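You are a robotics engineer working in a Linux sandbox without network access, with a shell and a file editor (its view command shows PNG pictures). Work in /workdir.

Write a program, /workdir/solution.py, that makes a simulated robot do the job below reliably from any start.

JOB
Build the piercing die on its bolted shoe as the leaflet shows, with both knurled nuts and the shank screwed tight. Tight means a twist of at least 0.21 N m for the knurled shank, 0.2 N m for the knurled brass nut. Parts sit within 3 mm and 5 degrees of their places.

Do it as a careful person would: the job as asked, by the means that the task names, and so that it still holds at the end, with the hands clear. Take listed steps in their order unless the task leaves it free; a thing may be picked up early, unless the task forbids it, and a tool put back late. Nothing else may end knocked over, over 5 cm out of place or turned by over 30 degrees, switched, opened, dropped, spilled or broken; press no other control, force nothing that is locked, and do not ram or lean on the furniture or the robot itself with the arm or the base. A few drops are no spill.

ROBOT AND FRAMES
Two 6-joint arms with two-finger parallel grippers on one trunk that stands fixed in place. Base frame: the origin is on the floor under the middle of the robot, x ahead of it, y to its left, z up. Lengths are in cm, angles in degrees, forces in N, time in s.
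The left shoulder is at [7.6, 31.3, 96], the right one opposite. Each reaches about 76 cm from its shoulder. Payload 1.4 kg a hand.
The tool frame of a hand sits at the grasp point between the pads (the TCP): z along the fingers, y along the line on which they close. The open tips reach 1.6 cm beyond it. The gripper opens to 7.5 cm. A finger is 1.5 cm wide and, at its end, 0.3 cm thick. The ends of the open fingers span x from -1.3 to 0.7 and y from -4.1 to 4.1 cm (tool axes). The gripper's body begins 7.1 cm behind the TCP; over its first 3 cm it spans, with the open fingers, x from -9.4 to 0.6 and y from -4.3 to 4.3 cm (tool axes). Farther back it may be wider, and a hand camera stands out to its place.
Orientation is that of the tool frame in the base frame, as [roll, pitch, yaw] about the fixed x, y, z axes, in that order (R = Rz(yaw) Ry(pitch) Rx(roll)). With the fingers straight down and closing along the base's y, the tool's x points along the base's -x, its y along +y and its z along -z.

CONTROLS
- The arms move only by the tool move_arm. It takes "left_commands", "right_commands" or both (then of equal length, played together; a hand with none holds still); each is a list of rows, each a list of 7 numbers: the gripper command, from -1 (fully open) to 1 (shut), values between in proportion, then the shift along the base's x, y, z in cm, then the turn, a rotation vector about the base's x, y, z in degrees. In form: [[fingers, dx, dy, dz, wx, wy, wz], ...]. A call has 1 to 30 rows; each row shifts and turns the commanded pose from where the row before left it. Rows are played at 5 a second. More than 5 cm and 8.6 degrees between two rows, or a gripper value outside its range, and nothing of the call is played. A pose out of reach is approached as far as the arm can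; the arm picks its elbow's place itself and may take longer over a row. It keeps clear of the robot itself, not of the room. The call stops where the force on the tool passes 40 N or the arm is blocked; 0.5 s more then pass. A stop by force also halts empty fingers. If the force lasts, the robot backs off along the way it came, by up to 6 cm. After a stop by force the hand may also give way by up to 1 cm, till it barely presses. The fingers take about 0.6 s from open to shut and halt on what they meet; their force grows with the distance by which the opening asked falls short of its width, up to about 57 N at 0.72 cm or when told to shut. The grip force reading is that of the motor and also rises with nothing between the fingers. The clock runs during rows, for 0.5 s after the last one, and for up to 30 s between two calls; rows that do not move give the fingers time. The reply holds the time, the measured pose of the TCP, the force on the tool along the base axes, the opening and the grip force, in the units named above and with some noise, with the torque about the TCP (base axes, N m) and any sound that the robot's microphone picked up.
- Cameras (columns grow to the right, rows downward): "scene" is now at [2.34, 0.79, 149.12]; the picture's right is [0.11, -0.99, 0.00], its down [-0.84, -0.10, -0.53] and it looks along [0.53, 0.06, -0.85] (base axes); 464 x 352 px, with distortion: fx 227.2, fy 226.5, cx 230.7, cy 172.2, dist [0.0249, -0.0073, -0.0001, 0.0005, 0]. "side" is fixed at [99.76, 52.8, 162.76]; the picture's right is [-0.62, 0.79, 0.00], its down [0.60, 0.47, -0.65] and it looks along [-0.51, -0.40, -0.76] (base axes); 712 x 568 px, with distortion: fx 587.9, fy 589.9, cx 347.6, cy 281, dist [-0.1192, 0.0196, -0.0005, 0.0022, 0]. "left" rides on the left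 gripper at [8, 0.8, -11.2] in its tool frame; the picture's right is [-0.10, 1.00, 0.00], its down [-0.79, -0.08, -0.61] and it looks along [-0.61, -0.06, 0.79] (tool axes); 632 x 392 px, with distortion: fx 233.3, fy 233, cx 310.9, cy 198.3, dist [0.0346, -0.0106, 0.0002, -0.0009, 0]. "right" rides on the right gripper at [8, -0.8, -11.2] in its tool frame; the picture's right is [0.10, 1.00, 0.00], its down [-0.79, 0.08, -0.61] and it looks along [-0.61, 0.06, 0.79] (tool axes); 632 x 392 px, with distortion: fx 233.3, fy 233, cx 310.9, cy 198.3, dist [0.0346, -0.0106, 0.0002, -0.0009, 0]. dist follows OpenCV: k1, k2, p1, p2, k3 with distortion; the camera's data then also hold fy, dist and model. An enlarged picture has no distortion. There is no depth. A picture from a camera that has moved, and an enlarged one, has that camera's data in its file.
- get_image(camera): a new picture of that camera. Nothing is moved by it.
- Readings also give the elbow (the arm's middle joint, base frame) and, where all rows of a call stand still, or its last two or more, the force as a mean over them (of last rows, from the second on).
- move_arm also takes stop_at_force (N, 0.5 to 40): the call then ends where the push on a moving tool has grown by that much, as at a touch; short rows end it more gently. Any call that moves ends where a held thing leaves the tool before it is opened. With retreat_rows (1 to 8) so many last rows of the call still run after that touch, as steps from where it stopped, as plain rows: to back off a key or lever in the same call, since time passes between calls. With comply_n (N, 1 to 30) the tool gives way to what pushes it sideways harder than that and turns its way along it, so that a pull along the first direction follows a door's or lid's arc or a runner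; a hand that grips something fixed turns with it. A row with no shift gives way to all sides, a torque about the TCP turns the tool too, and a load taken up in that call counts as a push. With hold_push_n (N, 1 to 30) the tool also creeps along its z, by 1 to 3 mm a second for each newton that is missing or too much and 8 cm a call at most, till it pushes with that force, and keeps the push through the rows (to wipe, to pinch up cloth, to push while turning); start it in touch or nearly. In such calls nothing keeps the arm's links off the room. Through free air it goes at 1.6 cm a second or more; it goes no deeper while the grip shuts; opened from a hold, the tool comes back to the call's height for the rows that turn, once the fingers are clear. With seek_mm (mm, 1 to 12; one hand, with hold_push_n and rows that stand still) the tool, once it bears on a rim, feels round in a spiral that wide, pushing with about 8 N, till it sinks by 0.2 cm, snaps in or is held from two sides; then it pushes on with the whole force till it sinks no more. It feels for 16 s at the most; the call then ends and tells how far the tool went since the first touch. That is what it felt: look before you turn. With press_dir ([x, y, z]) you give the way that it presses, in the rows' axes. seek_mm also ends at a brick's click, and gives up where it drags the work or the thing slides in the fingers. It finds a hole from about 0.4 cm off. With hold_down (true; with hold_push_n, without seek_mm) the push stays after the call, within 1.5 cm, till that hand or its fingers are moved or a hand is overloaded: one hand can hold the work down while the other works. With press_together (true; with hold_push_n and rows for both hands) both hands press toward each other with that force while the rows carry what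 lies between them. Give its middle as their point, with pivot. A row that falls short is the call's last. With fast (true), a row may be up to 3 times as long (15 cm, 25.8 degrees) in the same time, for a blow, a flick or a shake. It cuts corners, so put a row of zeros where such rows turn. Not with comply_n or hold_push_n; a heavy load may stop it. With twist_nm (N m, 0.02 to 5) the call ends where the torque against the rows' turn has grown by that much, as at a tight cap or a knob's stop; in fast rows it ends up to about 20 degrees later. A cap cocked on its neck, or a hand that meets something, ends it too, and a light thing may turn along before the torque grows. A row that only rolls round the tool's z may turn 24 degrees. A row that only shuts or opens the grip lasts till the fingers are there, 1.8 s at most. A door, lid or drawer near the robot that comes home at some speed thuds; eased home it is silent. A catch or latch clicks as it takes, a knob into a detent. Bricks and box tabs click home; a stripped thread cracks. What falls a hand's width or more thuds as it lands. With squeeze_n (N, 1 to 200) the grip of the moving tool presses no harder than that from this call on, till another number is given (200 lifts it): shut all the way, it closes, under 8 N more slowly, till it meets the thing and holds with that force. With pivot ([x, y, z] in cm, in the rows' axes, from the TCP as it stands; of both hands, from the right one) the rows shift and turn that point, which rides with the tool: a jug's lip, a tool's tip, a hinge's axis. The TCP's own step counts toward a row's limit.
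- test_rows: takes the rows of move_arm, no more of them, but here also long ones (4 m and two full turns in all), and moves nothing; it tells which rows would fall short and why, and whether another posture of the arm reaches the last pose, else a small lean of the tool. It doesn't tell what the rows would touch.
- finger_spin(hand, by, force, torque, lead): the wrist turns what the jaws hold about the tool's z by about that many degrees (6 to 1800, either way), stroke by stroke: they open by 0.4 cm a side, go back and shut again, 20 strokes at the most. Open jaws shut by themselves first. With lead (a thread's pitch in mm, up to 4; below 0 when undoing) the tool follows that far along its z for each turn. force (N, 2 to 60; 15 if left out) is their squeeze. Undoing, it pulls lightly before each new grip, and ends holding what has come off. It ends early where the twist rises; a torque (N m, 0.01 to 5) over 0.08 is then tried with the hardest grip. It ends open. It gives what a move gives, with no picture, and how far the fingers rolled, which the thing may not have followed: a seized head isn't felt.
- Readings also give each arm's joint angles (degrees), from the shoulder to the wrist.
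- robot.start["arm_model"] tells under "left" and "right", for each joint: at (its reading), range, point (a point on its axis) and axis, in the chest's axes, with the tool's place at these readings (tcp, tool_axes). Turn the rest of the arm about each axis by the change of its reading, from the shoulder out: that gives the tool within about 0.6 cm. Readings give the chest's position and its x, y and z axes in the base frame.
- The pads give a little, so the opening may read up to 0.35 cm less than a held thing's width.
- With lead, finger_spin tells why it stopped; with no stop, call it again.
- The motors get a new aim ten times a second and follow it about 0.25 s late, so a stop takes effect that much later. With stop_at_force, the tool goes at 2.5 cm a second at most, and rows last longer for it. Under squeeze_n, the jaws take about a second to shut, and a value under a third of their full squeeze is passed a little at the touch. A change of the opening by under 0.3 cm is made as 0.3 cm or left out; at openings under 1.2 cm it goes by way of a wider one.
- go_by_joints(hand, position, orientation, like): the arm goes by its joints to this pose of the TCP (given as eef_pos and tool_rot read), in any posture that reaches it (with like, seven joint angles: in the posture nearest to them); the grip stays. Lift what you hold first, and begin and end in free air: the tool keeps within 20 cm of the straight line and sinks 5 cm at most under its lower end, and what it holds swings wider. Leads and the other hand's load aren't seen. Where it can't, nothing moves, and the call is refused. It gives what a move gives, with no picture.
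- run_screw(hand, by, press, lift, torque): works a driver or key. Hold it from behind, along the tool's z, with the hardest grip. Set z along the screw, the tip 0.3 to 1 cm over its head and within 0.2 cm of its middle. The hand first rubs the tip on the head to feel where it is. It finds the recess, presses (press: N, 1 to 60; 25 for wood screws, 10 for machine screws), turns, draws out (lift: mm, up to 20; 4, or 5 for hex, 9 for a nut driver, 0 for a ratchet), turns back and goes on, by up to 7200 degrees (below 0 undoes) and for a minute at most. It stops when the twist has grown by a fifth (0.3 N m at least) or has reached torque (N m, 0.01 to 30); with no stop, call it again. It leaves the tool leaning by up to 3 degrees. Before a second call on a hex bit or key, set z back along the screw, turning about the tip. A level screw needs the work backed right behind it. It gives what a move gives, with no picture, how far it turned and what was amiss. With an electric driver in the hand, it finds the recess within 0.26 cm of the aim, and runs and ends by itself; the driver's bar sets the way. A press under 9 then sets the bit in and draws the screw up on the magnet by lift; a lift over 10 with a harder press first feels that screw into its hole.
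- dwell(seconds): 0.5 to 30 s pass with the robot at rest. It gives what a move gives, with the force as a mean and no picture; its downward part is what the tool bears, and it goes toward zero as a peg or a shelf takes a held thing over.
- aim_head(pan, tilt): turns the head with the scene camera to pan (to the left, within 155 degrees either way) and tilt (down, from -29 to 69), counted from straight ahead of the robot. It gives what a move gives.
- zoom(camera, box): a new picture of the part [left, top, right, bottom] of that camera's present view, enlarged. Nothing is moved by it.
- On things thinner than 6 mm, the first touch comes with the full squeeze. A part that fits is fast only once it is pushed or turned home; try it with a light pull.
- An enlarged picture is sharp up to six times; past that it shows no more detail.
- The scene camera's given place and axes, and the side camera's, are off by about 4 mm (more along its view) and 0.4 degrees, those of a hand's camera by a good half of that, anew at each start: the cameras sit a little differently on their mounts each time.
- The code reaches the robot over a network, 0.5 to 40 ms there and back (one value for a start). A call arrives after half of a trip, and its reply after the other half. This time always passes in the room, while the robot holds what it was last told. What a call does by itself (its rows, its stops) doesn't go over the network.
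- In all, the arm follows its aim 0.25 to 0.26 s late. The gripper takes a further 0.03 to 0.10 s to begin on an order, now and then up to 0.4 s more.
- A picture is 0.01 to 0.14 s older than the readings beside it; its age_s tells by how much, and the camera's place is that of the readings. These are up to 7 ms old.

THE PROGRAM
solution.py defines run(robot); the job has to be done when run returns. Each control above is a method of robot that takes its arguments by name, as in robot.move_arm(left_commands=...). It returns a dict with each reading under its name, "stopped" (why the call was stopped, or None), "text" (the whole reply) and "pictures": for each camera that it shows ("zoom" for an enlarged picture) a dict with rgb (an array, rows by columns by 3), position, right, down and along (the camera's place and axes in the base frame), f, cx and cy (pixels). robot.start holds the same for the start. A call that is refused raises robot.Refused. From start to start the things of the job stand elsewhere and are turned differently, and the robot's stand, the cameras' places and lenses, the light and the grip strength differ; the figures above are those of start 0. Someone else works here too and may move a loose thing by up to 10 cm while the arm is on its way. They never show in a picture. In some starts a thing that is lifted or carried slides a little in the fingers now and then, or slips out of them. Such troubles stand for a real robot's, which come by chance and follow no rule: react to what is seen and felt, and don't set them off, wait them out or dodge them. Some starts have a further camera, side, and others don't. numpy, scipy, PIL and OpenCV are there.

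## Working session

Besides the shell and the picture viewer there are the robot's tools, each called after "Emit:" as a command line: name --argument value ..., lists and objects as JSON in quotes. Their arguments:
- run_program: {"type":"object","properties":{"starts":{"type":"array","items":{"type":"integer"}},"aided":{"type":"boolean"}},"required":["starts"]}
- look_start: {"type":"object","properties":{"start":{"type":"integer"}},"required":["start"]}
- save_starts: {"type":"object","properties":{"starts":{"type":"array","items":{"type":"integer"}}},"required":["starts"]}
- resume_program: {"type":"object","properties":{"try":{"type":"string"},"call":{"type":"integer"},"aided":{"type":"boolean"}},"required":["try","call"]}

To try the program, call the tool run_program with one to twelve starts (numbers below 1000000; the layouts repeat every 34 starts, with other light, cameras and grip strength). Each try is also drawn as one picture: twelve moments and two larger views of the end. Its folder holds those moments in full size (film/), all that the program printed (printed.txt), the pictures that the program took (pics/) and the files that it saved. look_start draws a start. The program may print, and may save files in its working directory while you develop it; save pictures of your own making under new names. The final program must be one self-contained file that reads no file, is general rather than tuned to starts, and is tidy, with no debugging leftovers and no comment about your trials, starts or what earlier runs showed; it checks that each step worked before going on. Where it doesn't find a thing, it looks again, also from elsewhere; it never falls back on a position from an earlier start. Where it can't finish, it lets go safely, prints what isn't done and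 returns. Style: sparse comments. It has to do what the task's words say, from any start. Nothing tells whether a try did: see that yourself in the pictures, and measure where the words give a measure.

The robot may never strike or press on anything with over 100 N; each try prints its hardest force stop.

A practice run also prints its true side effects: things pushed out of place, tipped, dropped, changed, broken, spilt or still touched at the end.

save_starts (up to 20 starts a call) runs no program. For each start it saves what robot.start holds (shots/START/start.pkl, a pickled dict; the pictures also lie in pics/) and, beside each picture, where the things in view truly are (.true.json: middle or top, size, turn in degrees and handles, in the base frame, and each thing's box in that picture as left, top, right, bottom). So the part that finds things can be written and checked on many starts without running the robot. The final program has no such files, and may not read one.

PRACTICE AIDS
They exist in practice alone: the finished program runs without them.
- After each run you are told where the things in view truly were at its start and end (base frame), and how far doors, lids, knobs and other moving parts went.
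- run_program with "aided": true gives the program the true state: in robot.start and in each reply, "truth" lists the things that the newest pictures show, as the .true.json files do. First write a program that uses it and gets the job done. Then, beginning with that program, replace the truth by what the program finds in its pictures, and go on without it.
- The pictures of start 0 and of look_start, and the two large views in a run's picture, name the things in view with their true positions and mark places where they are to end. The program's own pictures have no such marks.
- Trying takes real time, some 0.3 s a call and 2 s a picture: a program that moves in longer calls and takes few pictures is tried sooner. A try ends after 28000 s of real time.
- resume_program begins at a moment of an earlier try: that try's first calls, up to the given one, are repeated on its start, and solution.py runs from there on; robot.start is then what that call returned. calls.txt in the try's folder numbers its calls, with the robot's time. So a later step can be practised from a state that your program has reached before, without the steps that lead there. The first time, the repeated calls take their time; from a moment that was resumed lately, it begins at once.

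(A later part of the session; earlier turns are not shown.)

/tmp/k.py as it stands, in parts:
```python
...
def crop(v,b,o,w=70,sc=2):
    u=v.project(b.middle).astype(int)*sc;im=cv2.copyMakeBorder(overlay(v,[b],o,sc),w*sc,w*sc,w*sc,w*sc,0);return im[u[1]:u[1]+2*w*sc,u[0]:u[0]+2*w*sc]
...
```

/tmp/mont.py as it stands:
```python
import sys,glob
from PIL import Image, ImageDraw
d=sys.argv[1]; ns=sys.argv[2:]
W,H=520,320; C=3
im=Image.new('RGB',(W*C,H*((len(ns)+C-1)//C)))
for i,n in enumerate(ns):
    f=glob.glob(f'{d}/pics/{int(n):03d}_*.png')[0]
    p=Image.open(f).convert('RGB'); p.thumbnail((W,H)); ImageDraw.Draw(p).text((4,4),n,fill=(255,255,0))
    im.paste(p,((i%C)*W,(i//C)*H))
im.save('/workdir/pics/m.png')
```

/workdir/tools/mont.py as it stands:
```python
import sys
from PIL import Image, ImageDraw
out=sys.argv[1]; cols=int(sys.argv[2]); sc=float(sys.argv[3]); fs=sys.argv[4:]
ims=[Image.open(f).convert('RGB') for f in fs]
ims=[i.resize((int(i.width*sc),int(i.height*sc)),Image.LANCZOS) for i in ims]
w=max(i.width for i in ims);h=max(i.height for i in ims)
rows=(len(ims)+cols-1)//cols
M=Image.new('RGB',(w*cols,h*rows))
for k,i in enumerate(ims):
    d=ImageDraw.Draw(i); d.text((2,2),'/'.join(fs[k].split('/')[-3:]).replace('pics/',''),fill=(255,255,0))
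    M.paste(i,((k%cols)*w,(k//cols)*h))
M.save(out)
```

```bash
cd /workdir; grep -n "def " solution.py | sed -n '1,400p' | awk -F'def ' '{print $1 $2}' | cut -c1-70 | tail -70; grep -n "def run(" -A45 solution.py
```

```text
1587:rakes(room, arms, body):
1600:nearness(arms, pose):
1604:lifted(arm, q, level, inward=0.0):
1616:route(room, arm, goal, opening):
1637:seat_station(room, arms, seat, pose, grasps):
1647:viewpoints(room, arm, point, distances, slant=38):
1659:stroke_poses(room, arm, place, opening):
1675:strictness(along, about, R=np.eye(3)):
1680:level_axes(pose):
1688:    __init__(self, robot):
1697:    assembly(self):
1700:    things(self, without=None):
1703:    room(self, without=None):
1706:    near(self, body, distance=14):
1709:    screened(self, pose, body):
1713:    missing(self):
1719:    seat_pose(self, seat, like=None):
1723:    guided(self, seat, z, like):
1742:    travel(self, arm, goal, opening=None):
1760:    hover(self, arm, pose, height, opening=None):
1763:    park(self, arm):
1771:    prepare(self):
1794:    survey(self):
1802:    find_missing(self, overview):
1806:    follow_up(self, shape, finds):
1814:    stands(self, point, distances, slant):
1820:    look_around(self, shape, first):
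1838:    distrust(self, body, gone):
1846:    fit_loose(self, arm, view, body, pose, stray, sway=0.0, lean=
1861:    look_at(self, arm, body, stray):
1888:    look_from_afar(self, body):
1895:    look_in_hand(self, arm, view, others):
1912:    loosen_assembly(self, poses):
1924:    locate_hand(self, arm, views, others):
1943:    look_at_seat(self, arm, seat):
1957:    look_at_assembly(self, arm, margin=.8):
1964:    inspect(self):
1968:        drawback(stand):
1979:    measure(self, arm, seat, heights, enough):
2005:    check(self, seat):
2029:    widest_opening(self, body, pose):
2035:    take(self, body, carry):
2085:    let_go(self, arm):
2091:    withdraw(self, arm, body, opening=None):
2097:    set_down(self, arm, end):
2115:    put_away(self, arm):
2123:    shove(self, body):
2144:    make_room(self, body):
2154:    move_aside(self, body, carry):
2160:    mouth(self, seat, like):
2163:    aim(self, arm, mouth, height, exact):
2170:    enter(self, arm, seat, like):
2195:    insert(self, arm, seat, like):
2210:    press(self, seat):
2228:    screw(self, seat, height):
2236:        poses():
2274:    refit(self, seat):
2282:    overhang(self, face):
2287:    nudge(self, face):
2305:    centre_holder(self, tolerance, tries):
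2316:    choose(self, seat):
2331:    shut_in(self, body):
2343:    clear_way(self):
2352:    bring(self, seat):
2364:    fit(self, seat):
2394:    finish(self):
2399:    free_hands(self):
2407:    persist(self, step):
2424:    build(self):
2430:run(robot):
2430:def run(robot):
2431-    job = Job(robot)
2432-    try:
2433-        job.prepare()
2434-        job.build()
2435-    except Exception as trouble:
2436-        print(f'Stopped: {trouble}')
2437-    for _ in range(3):
2438-        with suppress(Exception):
2439-            job.free_hands()
2440-    undone = [seat.shape.name for seat in SEATS if seat not in job.built] + ['centring of the holder'] * (not job.finished)
2441-    print('Not done: ' + ', '.join(undone) if undone else 'The die is built, with both nuts and the shank tight.')
```

```bash
cd /workdir; cat > /tmp/endv.py <<'E'
import glob,os,json,numpy as np
from PIL import Image, ImageDraw
runs=['runs/032_start33','runs/032_start129']+sorted(glob.glob('runs/035_*'))+sorted(glob.glob('runs/036_*'))
W,H=400,300
im=Image.new('RGB',(W*4,H*3))
for i,d in enumerate(runs):
    p=Image.open(glob.glob(d+'/film/11_*')[0]).convert('RGB')
    a=np.asarray(p).astype(int)
    red=(a[...,0]>95)&(a[...,0]>2.2*a[...,1])&(a[...,0]>2.2*a[...,2])
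    m=np.zeros_like(red); m[150:260,220:430]=1
    ys,xs=np.nonzero(red&m)
    cx,cy=int(np.median(xs)),int(np.median(ys))
    c=p.crop((cx-60,cy-45,cx+60,cy+45)).resize((W,H),Image.LANCZOS)
    ImageDraw.Draw(c).text((4,4),d[5:],fill=(255,255,0))
    im.paste(c,((i%4)*W,(i//4)*H))
im.save('pics/ends_scene.png')
im=Image.new('RGB',(W*4,H*3))
for i,d in enumerate(runs):
    p=Image.open(glob.glob(d+'/film/11_*')[0]).convert('RGB').crop((110,100,530,320)).resize((W,int(W*220/420)),Image.LANCZOS)
    ImageDraw.Draw(p).text((4,4),d[5:],fill=(255,255,0))
    im.paste(p,((i%4)*W,(i//4)*215))
im.crop((0,0,W*4,645)).save('pics/ends_table.png')
E
python3 /tmp/endv.py; python3 /tmp/mont.py runs/036_start685481 812 871 876 878 896 917; sed -n 2228,2281p solution.py
```

```text
    def screw(self, seat, height):
        """Turns the pending part down by its knurl with a light grip, and then with the hardest till the fingers slip."""
        body, knurl, place = self.pending, 2 * seat.shape.high[0], self.seat_pose(seat)[:3, 3]
        opening, room = knurl + 1.6, self.room(body)
        (_, run), arm = max(((stroke_poses(room, arm, place, opening), arm) for arm in self.arms), key=lambda o: o[0][0] - 6 * o[1].parked)
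        if len(run) < 12:
            raise Trouble(f'the {body.name} cannot be turned')

        def poses():
            lifts = max(height + .1 - KNURL_TIP, 0) - .002 * np.arange(len(run))
            return np.array([shifted(T, (body.position - place) * (1, 1, 0) + lift * Z) for T, lift in zip(run, lifts)])

        turns, heights, torques, firm, around = len(run) * STROKE_STEP / 360, [], [], False, False
        while len(heights) * turns < 16:
            if not around:
                self.hover(arm, poses()[0], body.shape.high[2] + .8, opening)
                self.measure(arm, seat, [height], .45)
                arm.glide(poses()[0])
            arm.trim(poses()[0], strictness((.3, .25, .2), (3, 3, 10), level_axes(run[0])), TIP * Z, 2)
            seen = self.measure(arm, seat, [height], .45)
            height = height if seen is None else seen
            heights.append(height)
            earlier = heights[:-int(2.5 / turns + 1)]
            stalled = bool(earlier) and height > earlier[-1] - .1
            if stalled and len(torques) > 16:
                self.withdraw(arm, body)
                if np.median(torques[-12:]) > .24:
                    return
                self.refit(seat)
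                raise Trouble(f'the {body.name} did not take its thread')
            firm, path = firm or stalled or height < .14, arm.joints_for(poses())
            step = 10 if firm else len(path)
            for k in range(0, len(path) - 4, step):
                torque = arm.twist(path[k:k + step + 1], None if k else 0 if firm else knurl - .25, not firm)
                around = torque is not None and arm.opening > knurl - .4
                if not around:
                    self.withdraw(arm, body, arm.opening + .6)
                    break
                torques += [torque] * int(firm)
                if sum(torque > .38 for torque in torques) > 1 or sum(torque > .32 for torque in torques) > 2:
                    return self.withdraw(arm, body, opening)
            if around:
                arm.follow([*path[norm(path - arm.q).argmin():2:-6], path[0]], opening=opening, fast=not arm.adrift)
        self.withdraw(arm, body)
        raise Trouble(f'the {body.name} did not get tight')

    def refit(self, seat):
        """Takes the pending part off and puts it on anew: a nut with its other face down."""
        body, self.pending = self.pending, None
        if body.shape is NUT:
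            body.pose, body.sided = NUT.turned_over(body.pose), True
        self.loose.append(body)
        self.bring(seat)
```

View /workdir/pics/ends_scene.png

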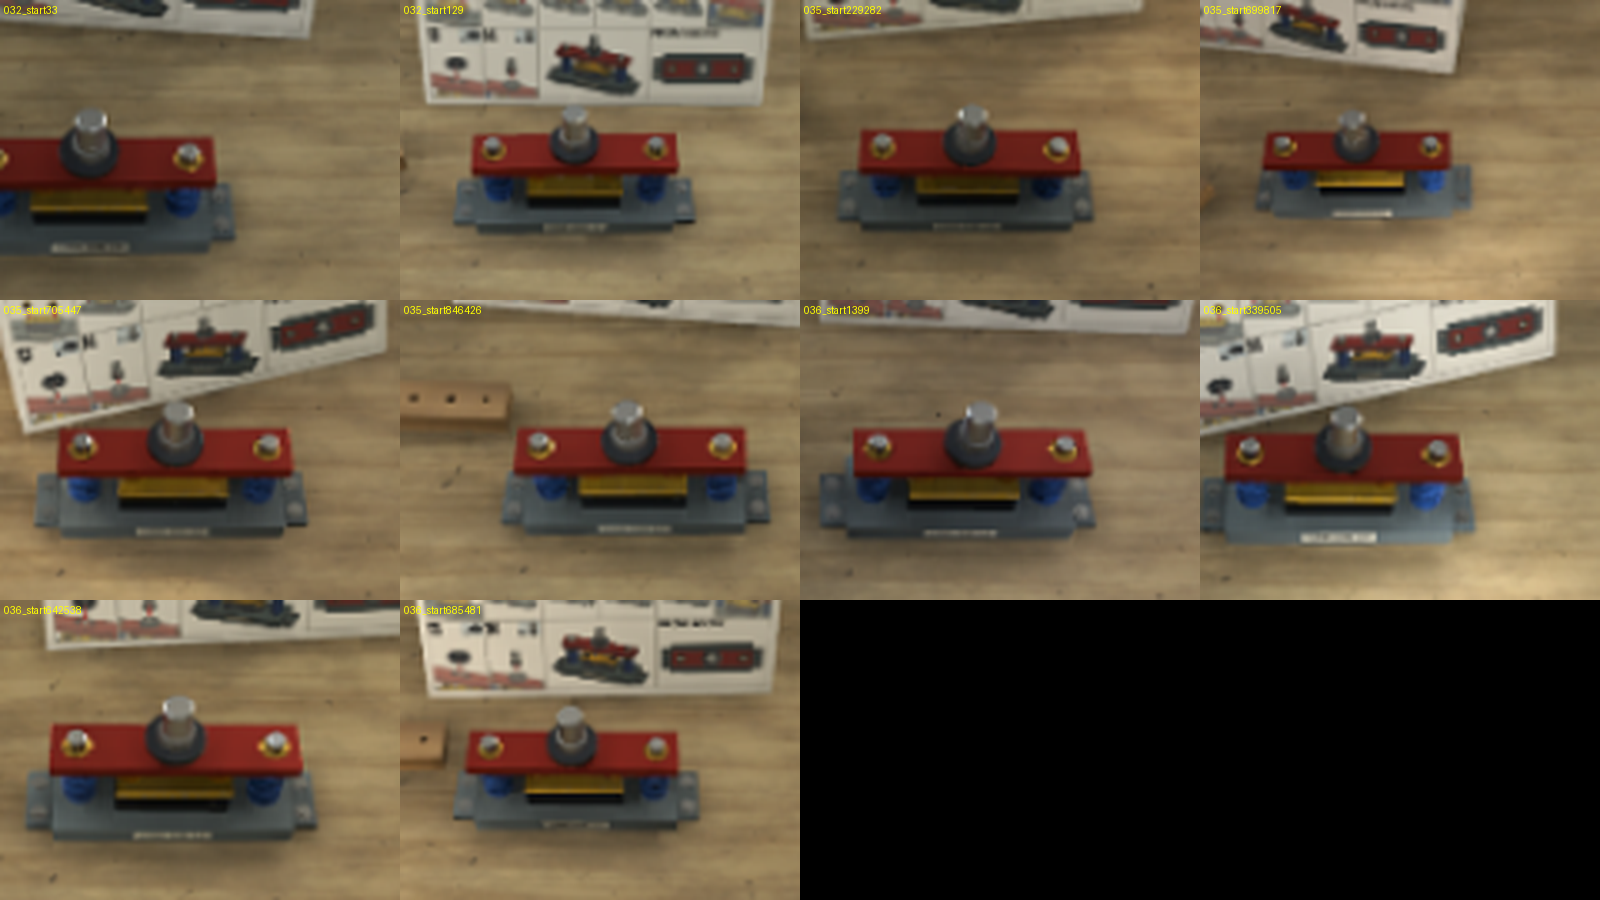

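View /workdir/pics/ends_table.png

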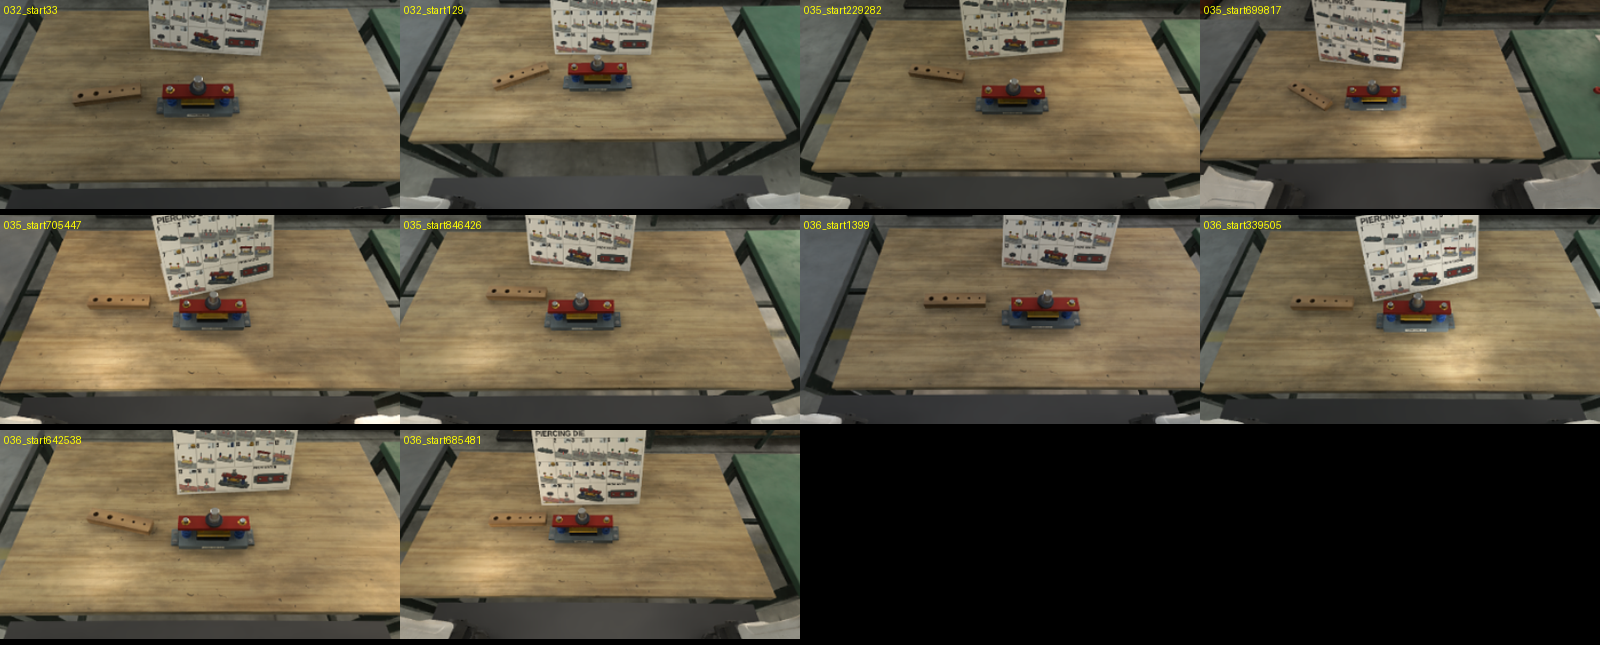

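View /workdir/pics/m.png

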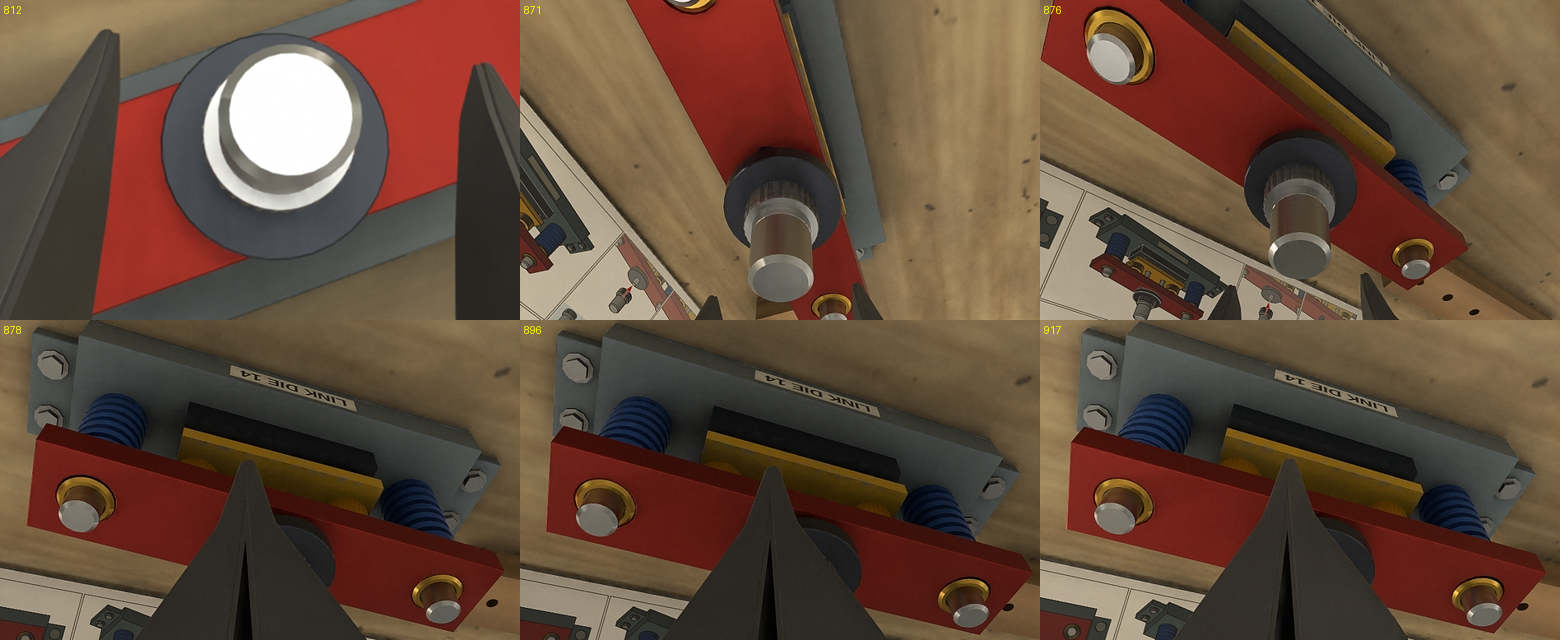

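```bash
cd /workdir; cat > /tmp/punchv.py <<'E'
import glob,os,json,numpy as np
from PIL import Image, ImageDraw
runs=['runs/032_start33','runs/032_start129']+sorted(glob.glob('runs/035_*'))+sorted(glob.glob('runs/036_*'))
W,H=320,197
im=Image.new('RGB',(W*5,H*6))
for i,d in enumerate(runs):
    fs=sorted(glob.glob(d+'/pics/*.png'),key=lambda f:int(os.path.basename(f).split('_')[0]))[-130:]
    at=[]
    for f in fs:
        a=np.asarray(Image.open(f).convert('RGB').resize((80,50))).astype(int)
        at.append(((a[...,0]>60)&(a[...,0]>2.2*a[...,1])&(a[...,0]>2.2*a[...,2])).mean()>.05)
    ends=[k for k in range(len(fs)-2) if at[k] and not at[k+1] and not at[k+2]]
    for r,k in enumerate(ends[::-1][1:4]):
        p=Image.open(fs[k]).convert('RGB').resize((W,H),Image.LANCZOS)
        ImageDraw.Draw(p).text((4,4),d[5:]+' '+os.path.basename(fs[k]),fill=(255,255,0))
        im.paste(p,((i%5)*W,((i//5)*3+r)*H))
im.save('pics/punches.png')
E
python3 /tmp/punchv.py
```

```text
(no output)
```

View /workdir/pics/punches.png

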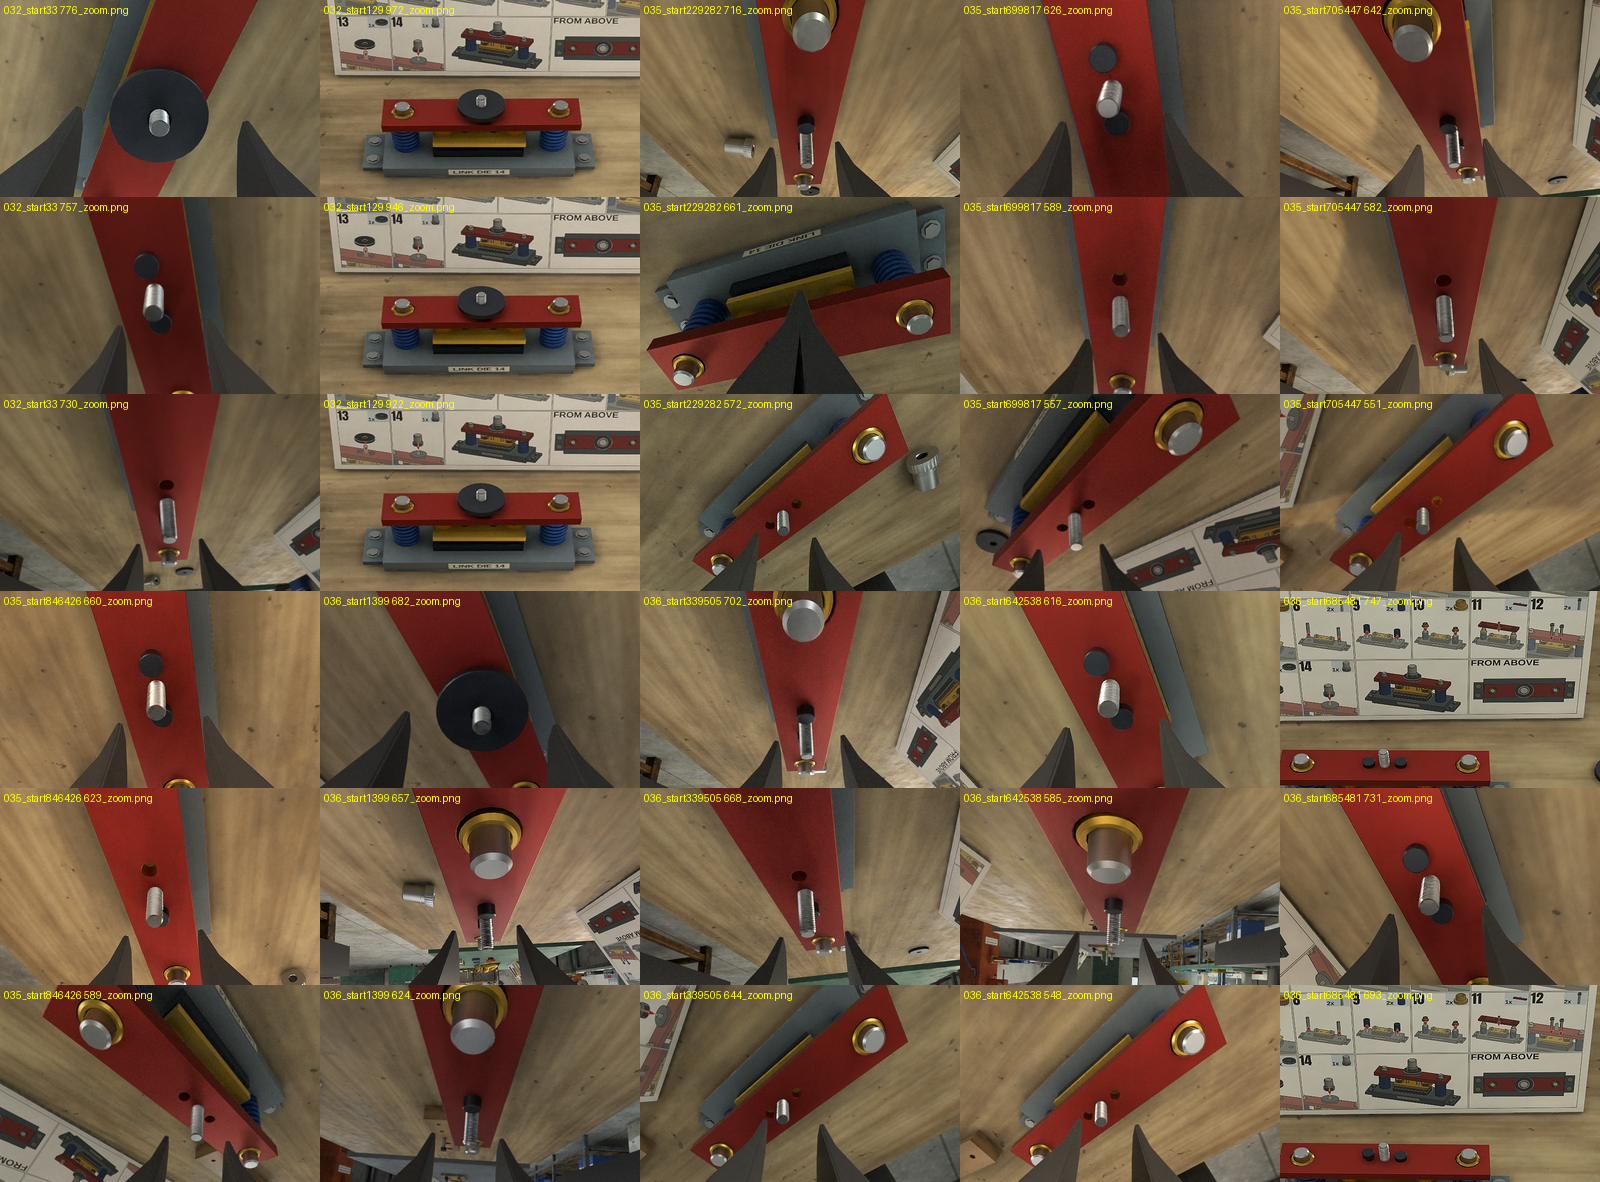

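```bash
cd /workdir; cat > /tmp/punchv2.py <<'E'
import glob,os,numpy as np
from PIL import Image, ImageDraw
W,H=266,164
rows=[('032_start129',None),('035_start229282',(665,745)),('035_start705447',(590,670)),('036_start1399',(600,680)),('036_start339505',(650,730))]
im=Image.new('RGB',(W*6,H*10))
for i,(d,span) in enumerate(rows):
    fs=sorted(glob.glob(f'runs/{d}/pics/*.png'),key=lambda f:int(os.path.basename(f).split('_')[0]))
    num=lambda f:int(os.path.basename(f).split('_')[0])
    def red(f):
        a=np.asarray(Image.open(f).convert('RGB').resize((80,50))).astype(int)
        return ((a[...,0]>60)&(a[...,0]>2.2*a[...,1])&(a[...,0]>2.2*a[...,2])).mean()>.05
    lo,hi=span or (640,830)
    s=[f for f in fs if lo<=num(f)<=hi and red(f)]
    s=[s[k] for k in np.unique(np.linspace(0,len(s)-1,12).round().astype(int))]
    for r,f in enumerate(s):
        p=Image.open(f).convert('RGB').resize((W,H),Image.LANCZOS)
        ImageDraw.Draw(p).text((4,4),d[9:]+' '+str(num(f)),fill=(255,255,0))
        im.paste(p,((r%6)*W,(i*2+r//6)*H))
im.save('pics/punches2.png')
E
python3 /tmp/punchv2.py; cmp solution.py /tmp/final_035.py && cmp solution.py runs/036_start1399/solution.py && echo unchanged; grep -nE "open\(|np\.load|pickle|truth|imwrite|\.save\(" solution.py
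```

```text
unchanged
```

View /workdir/pics/punches2.png

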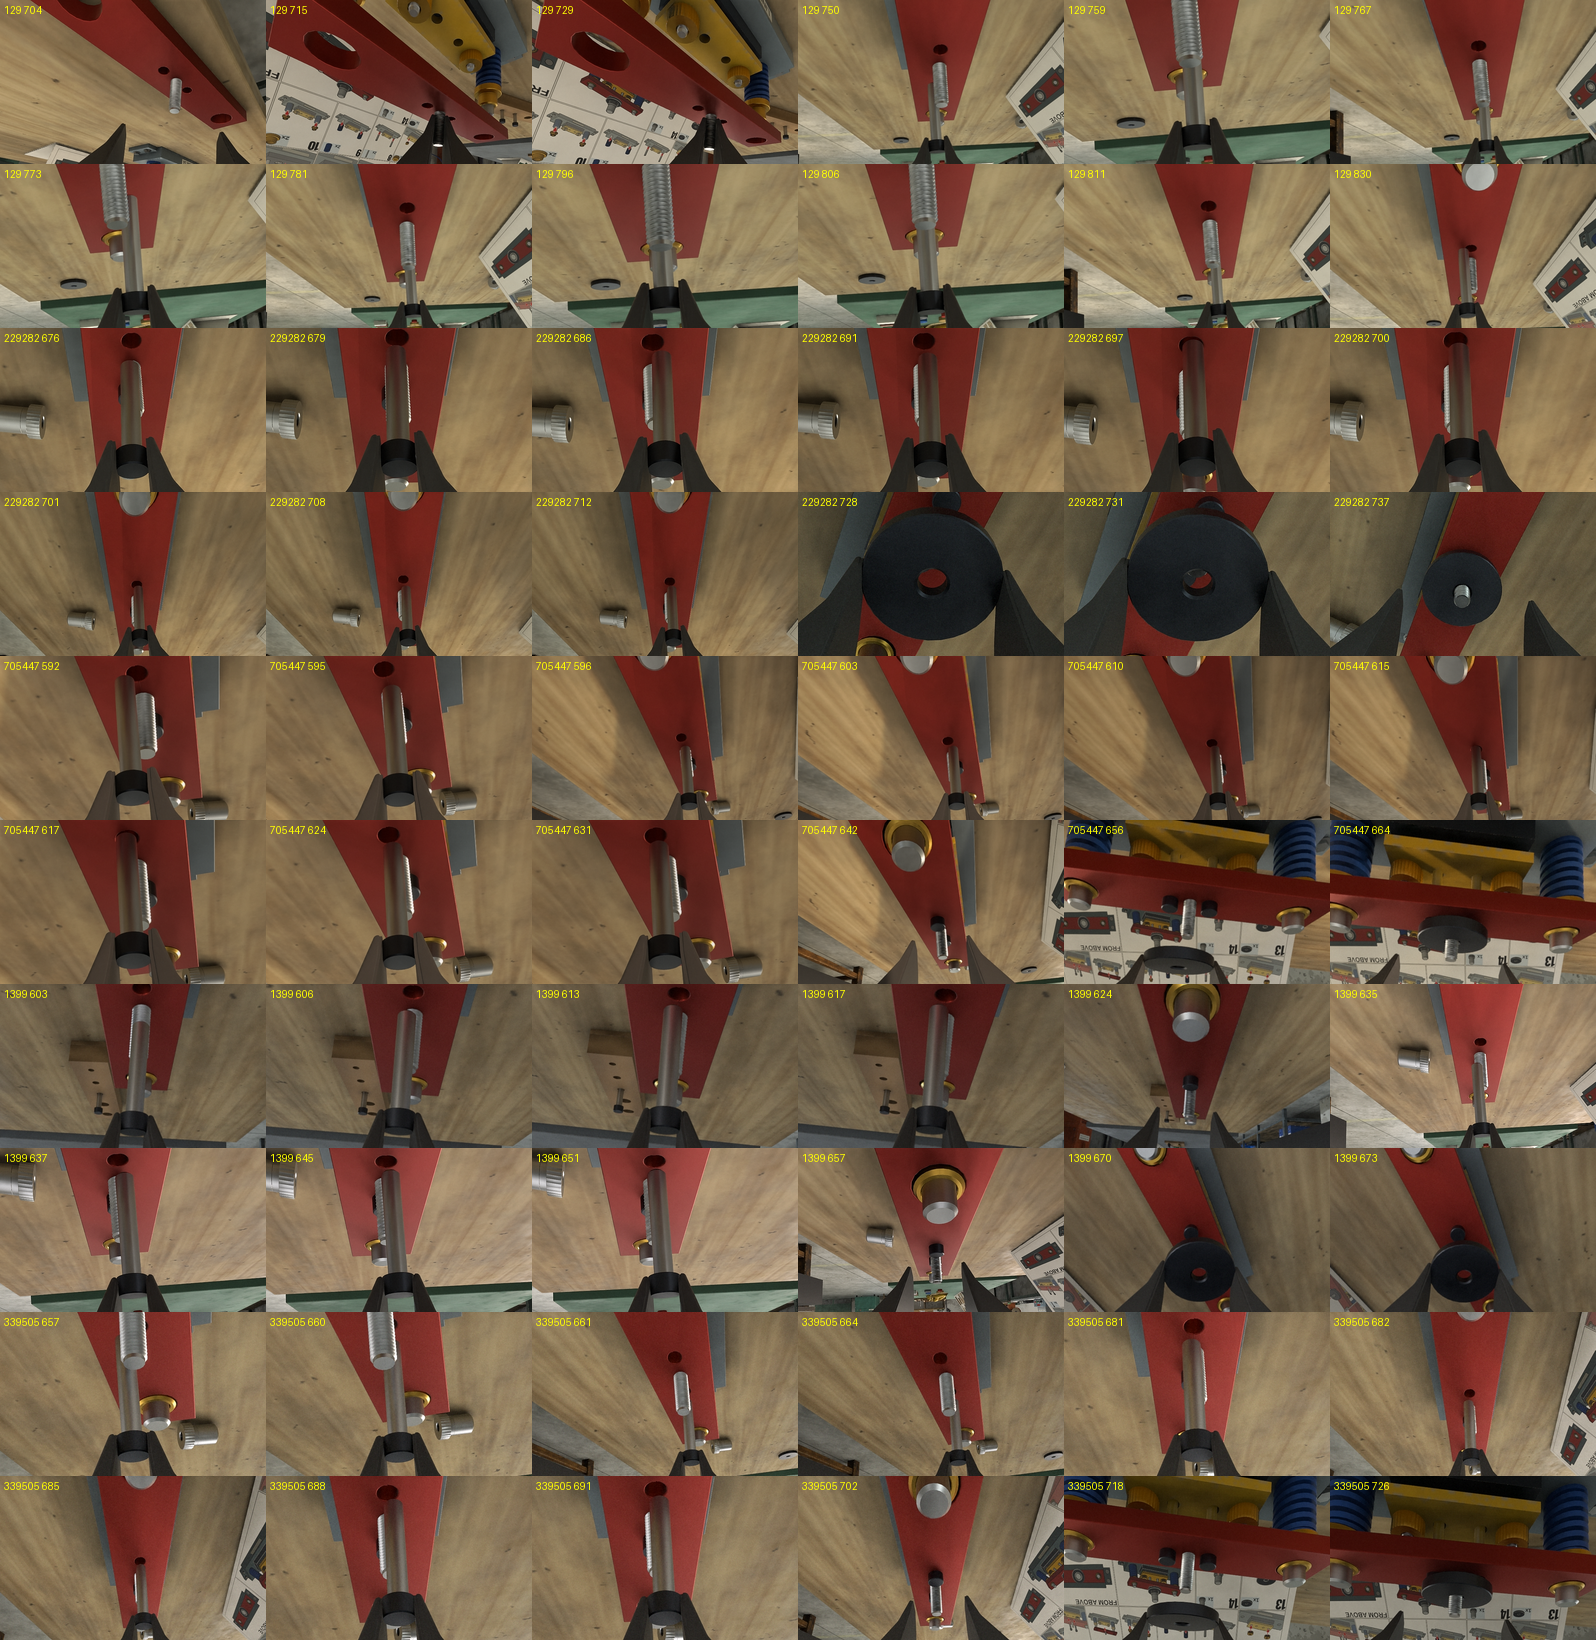

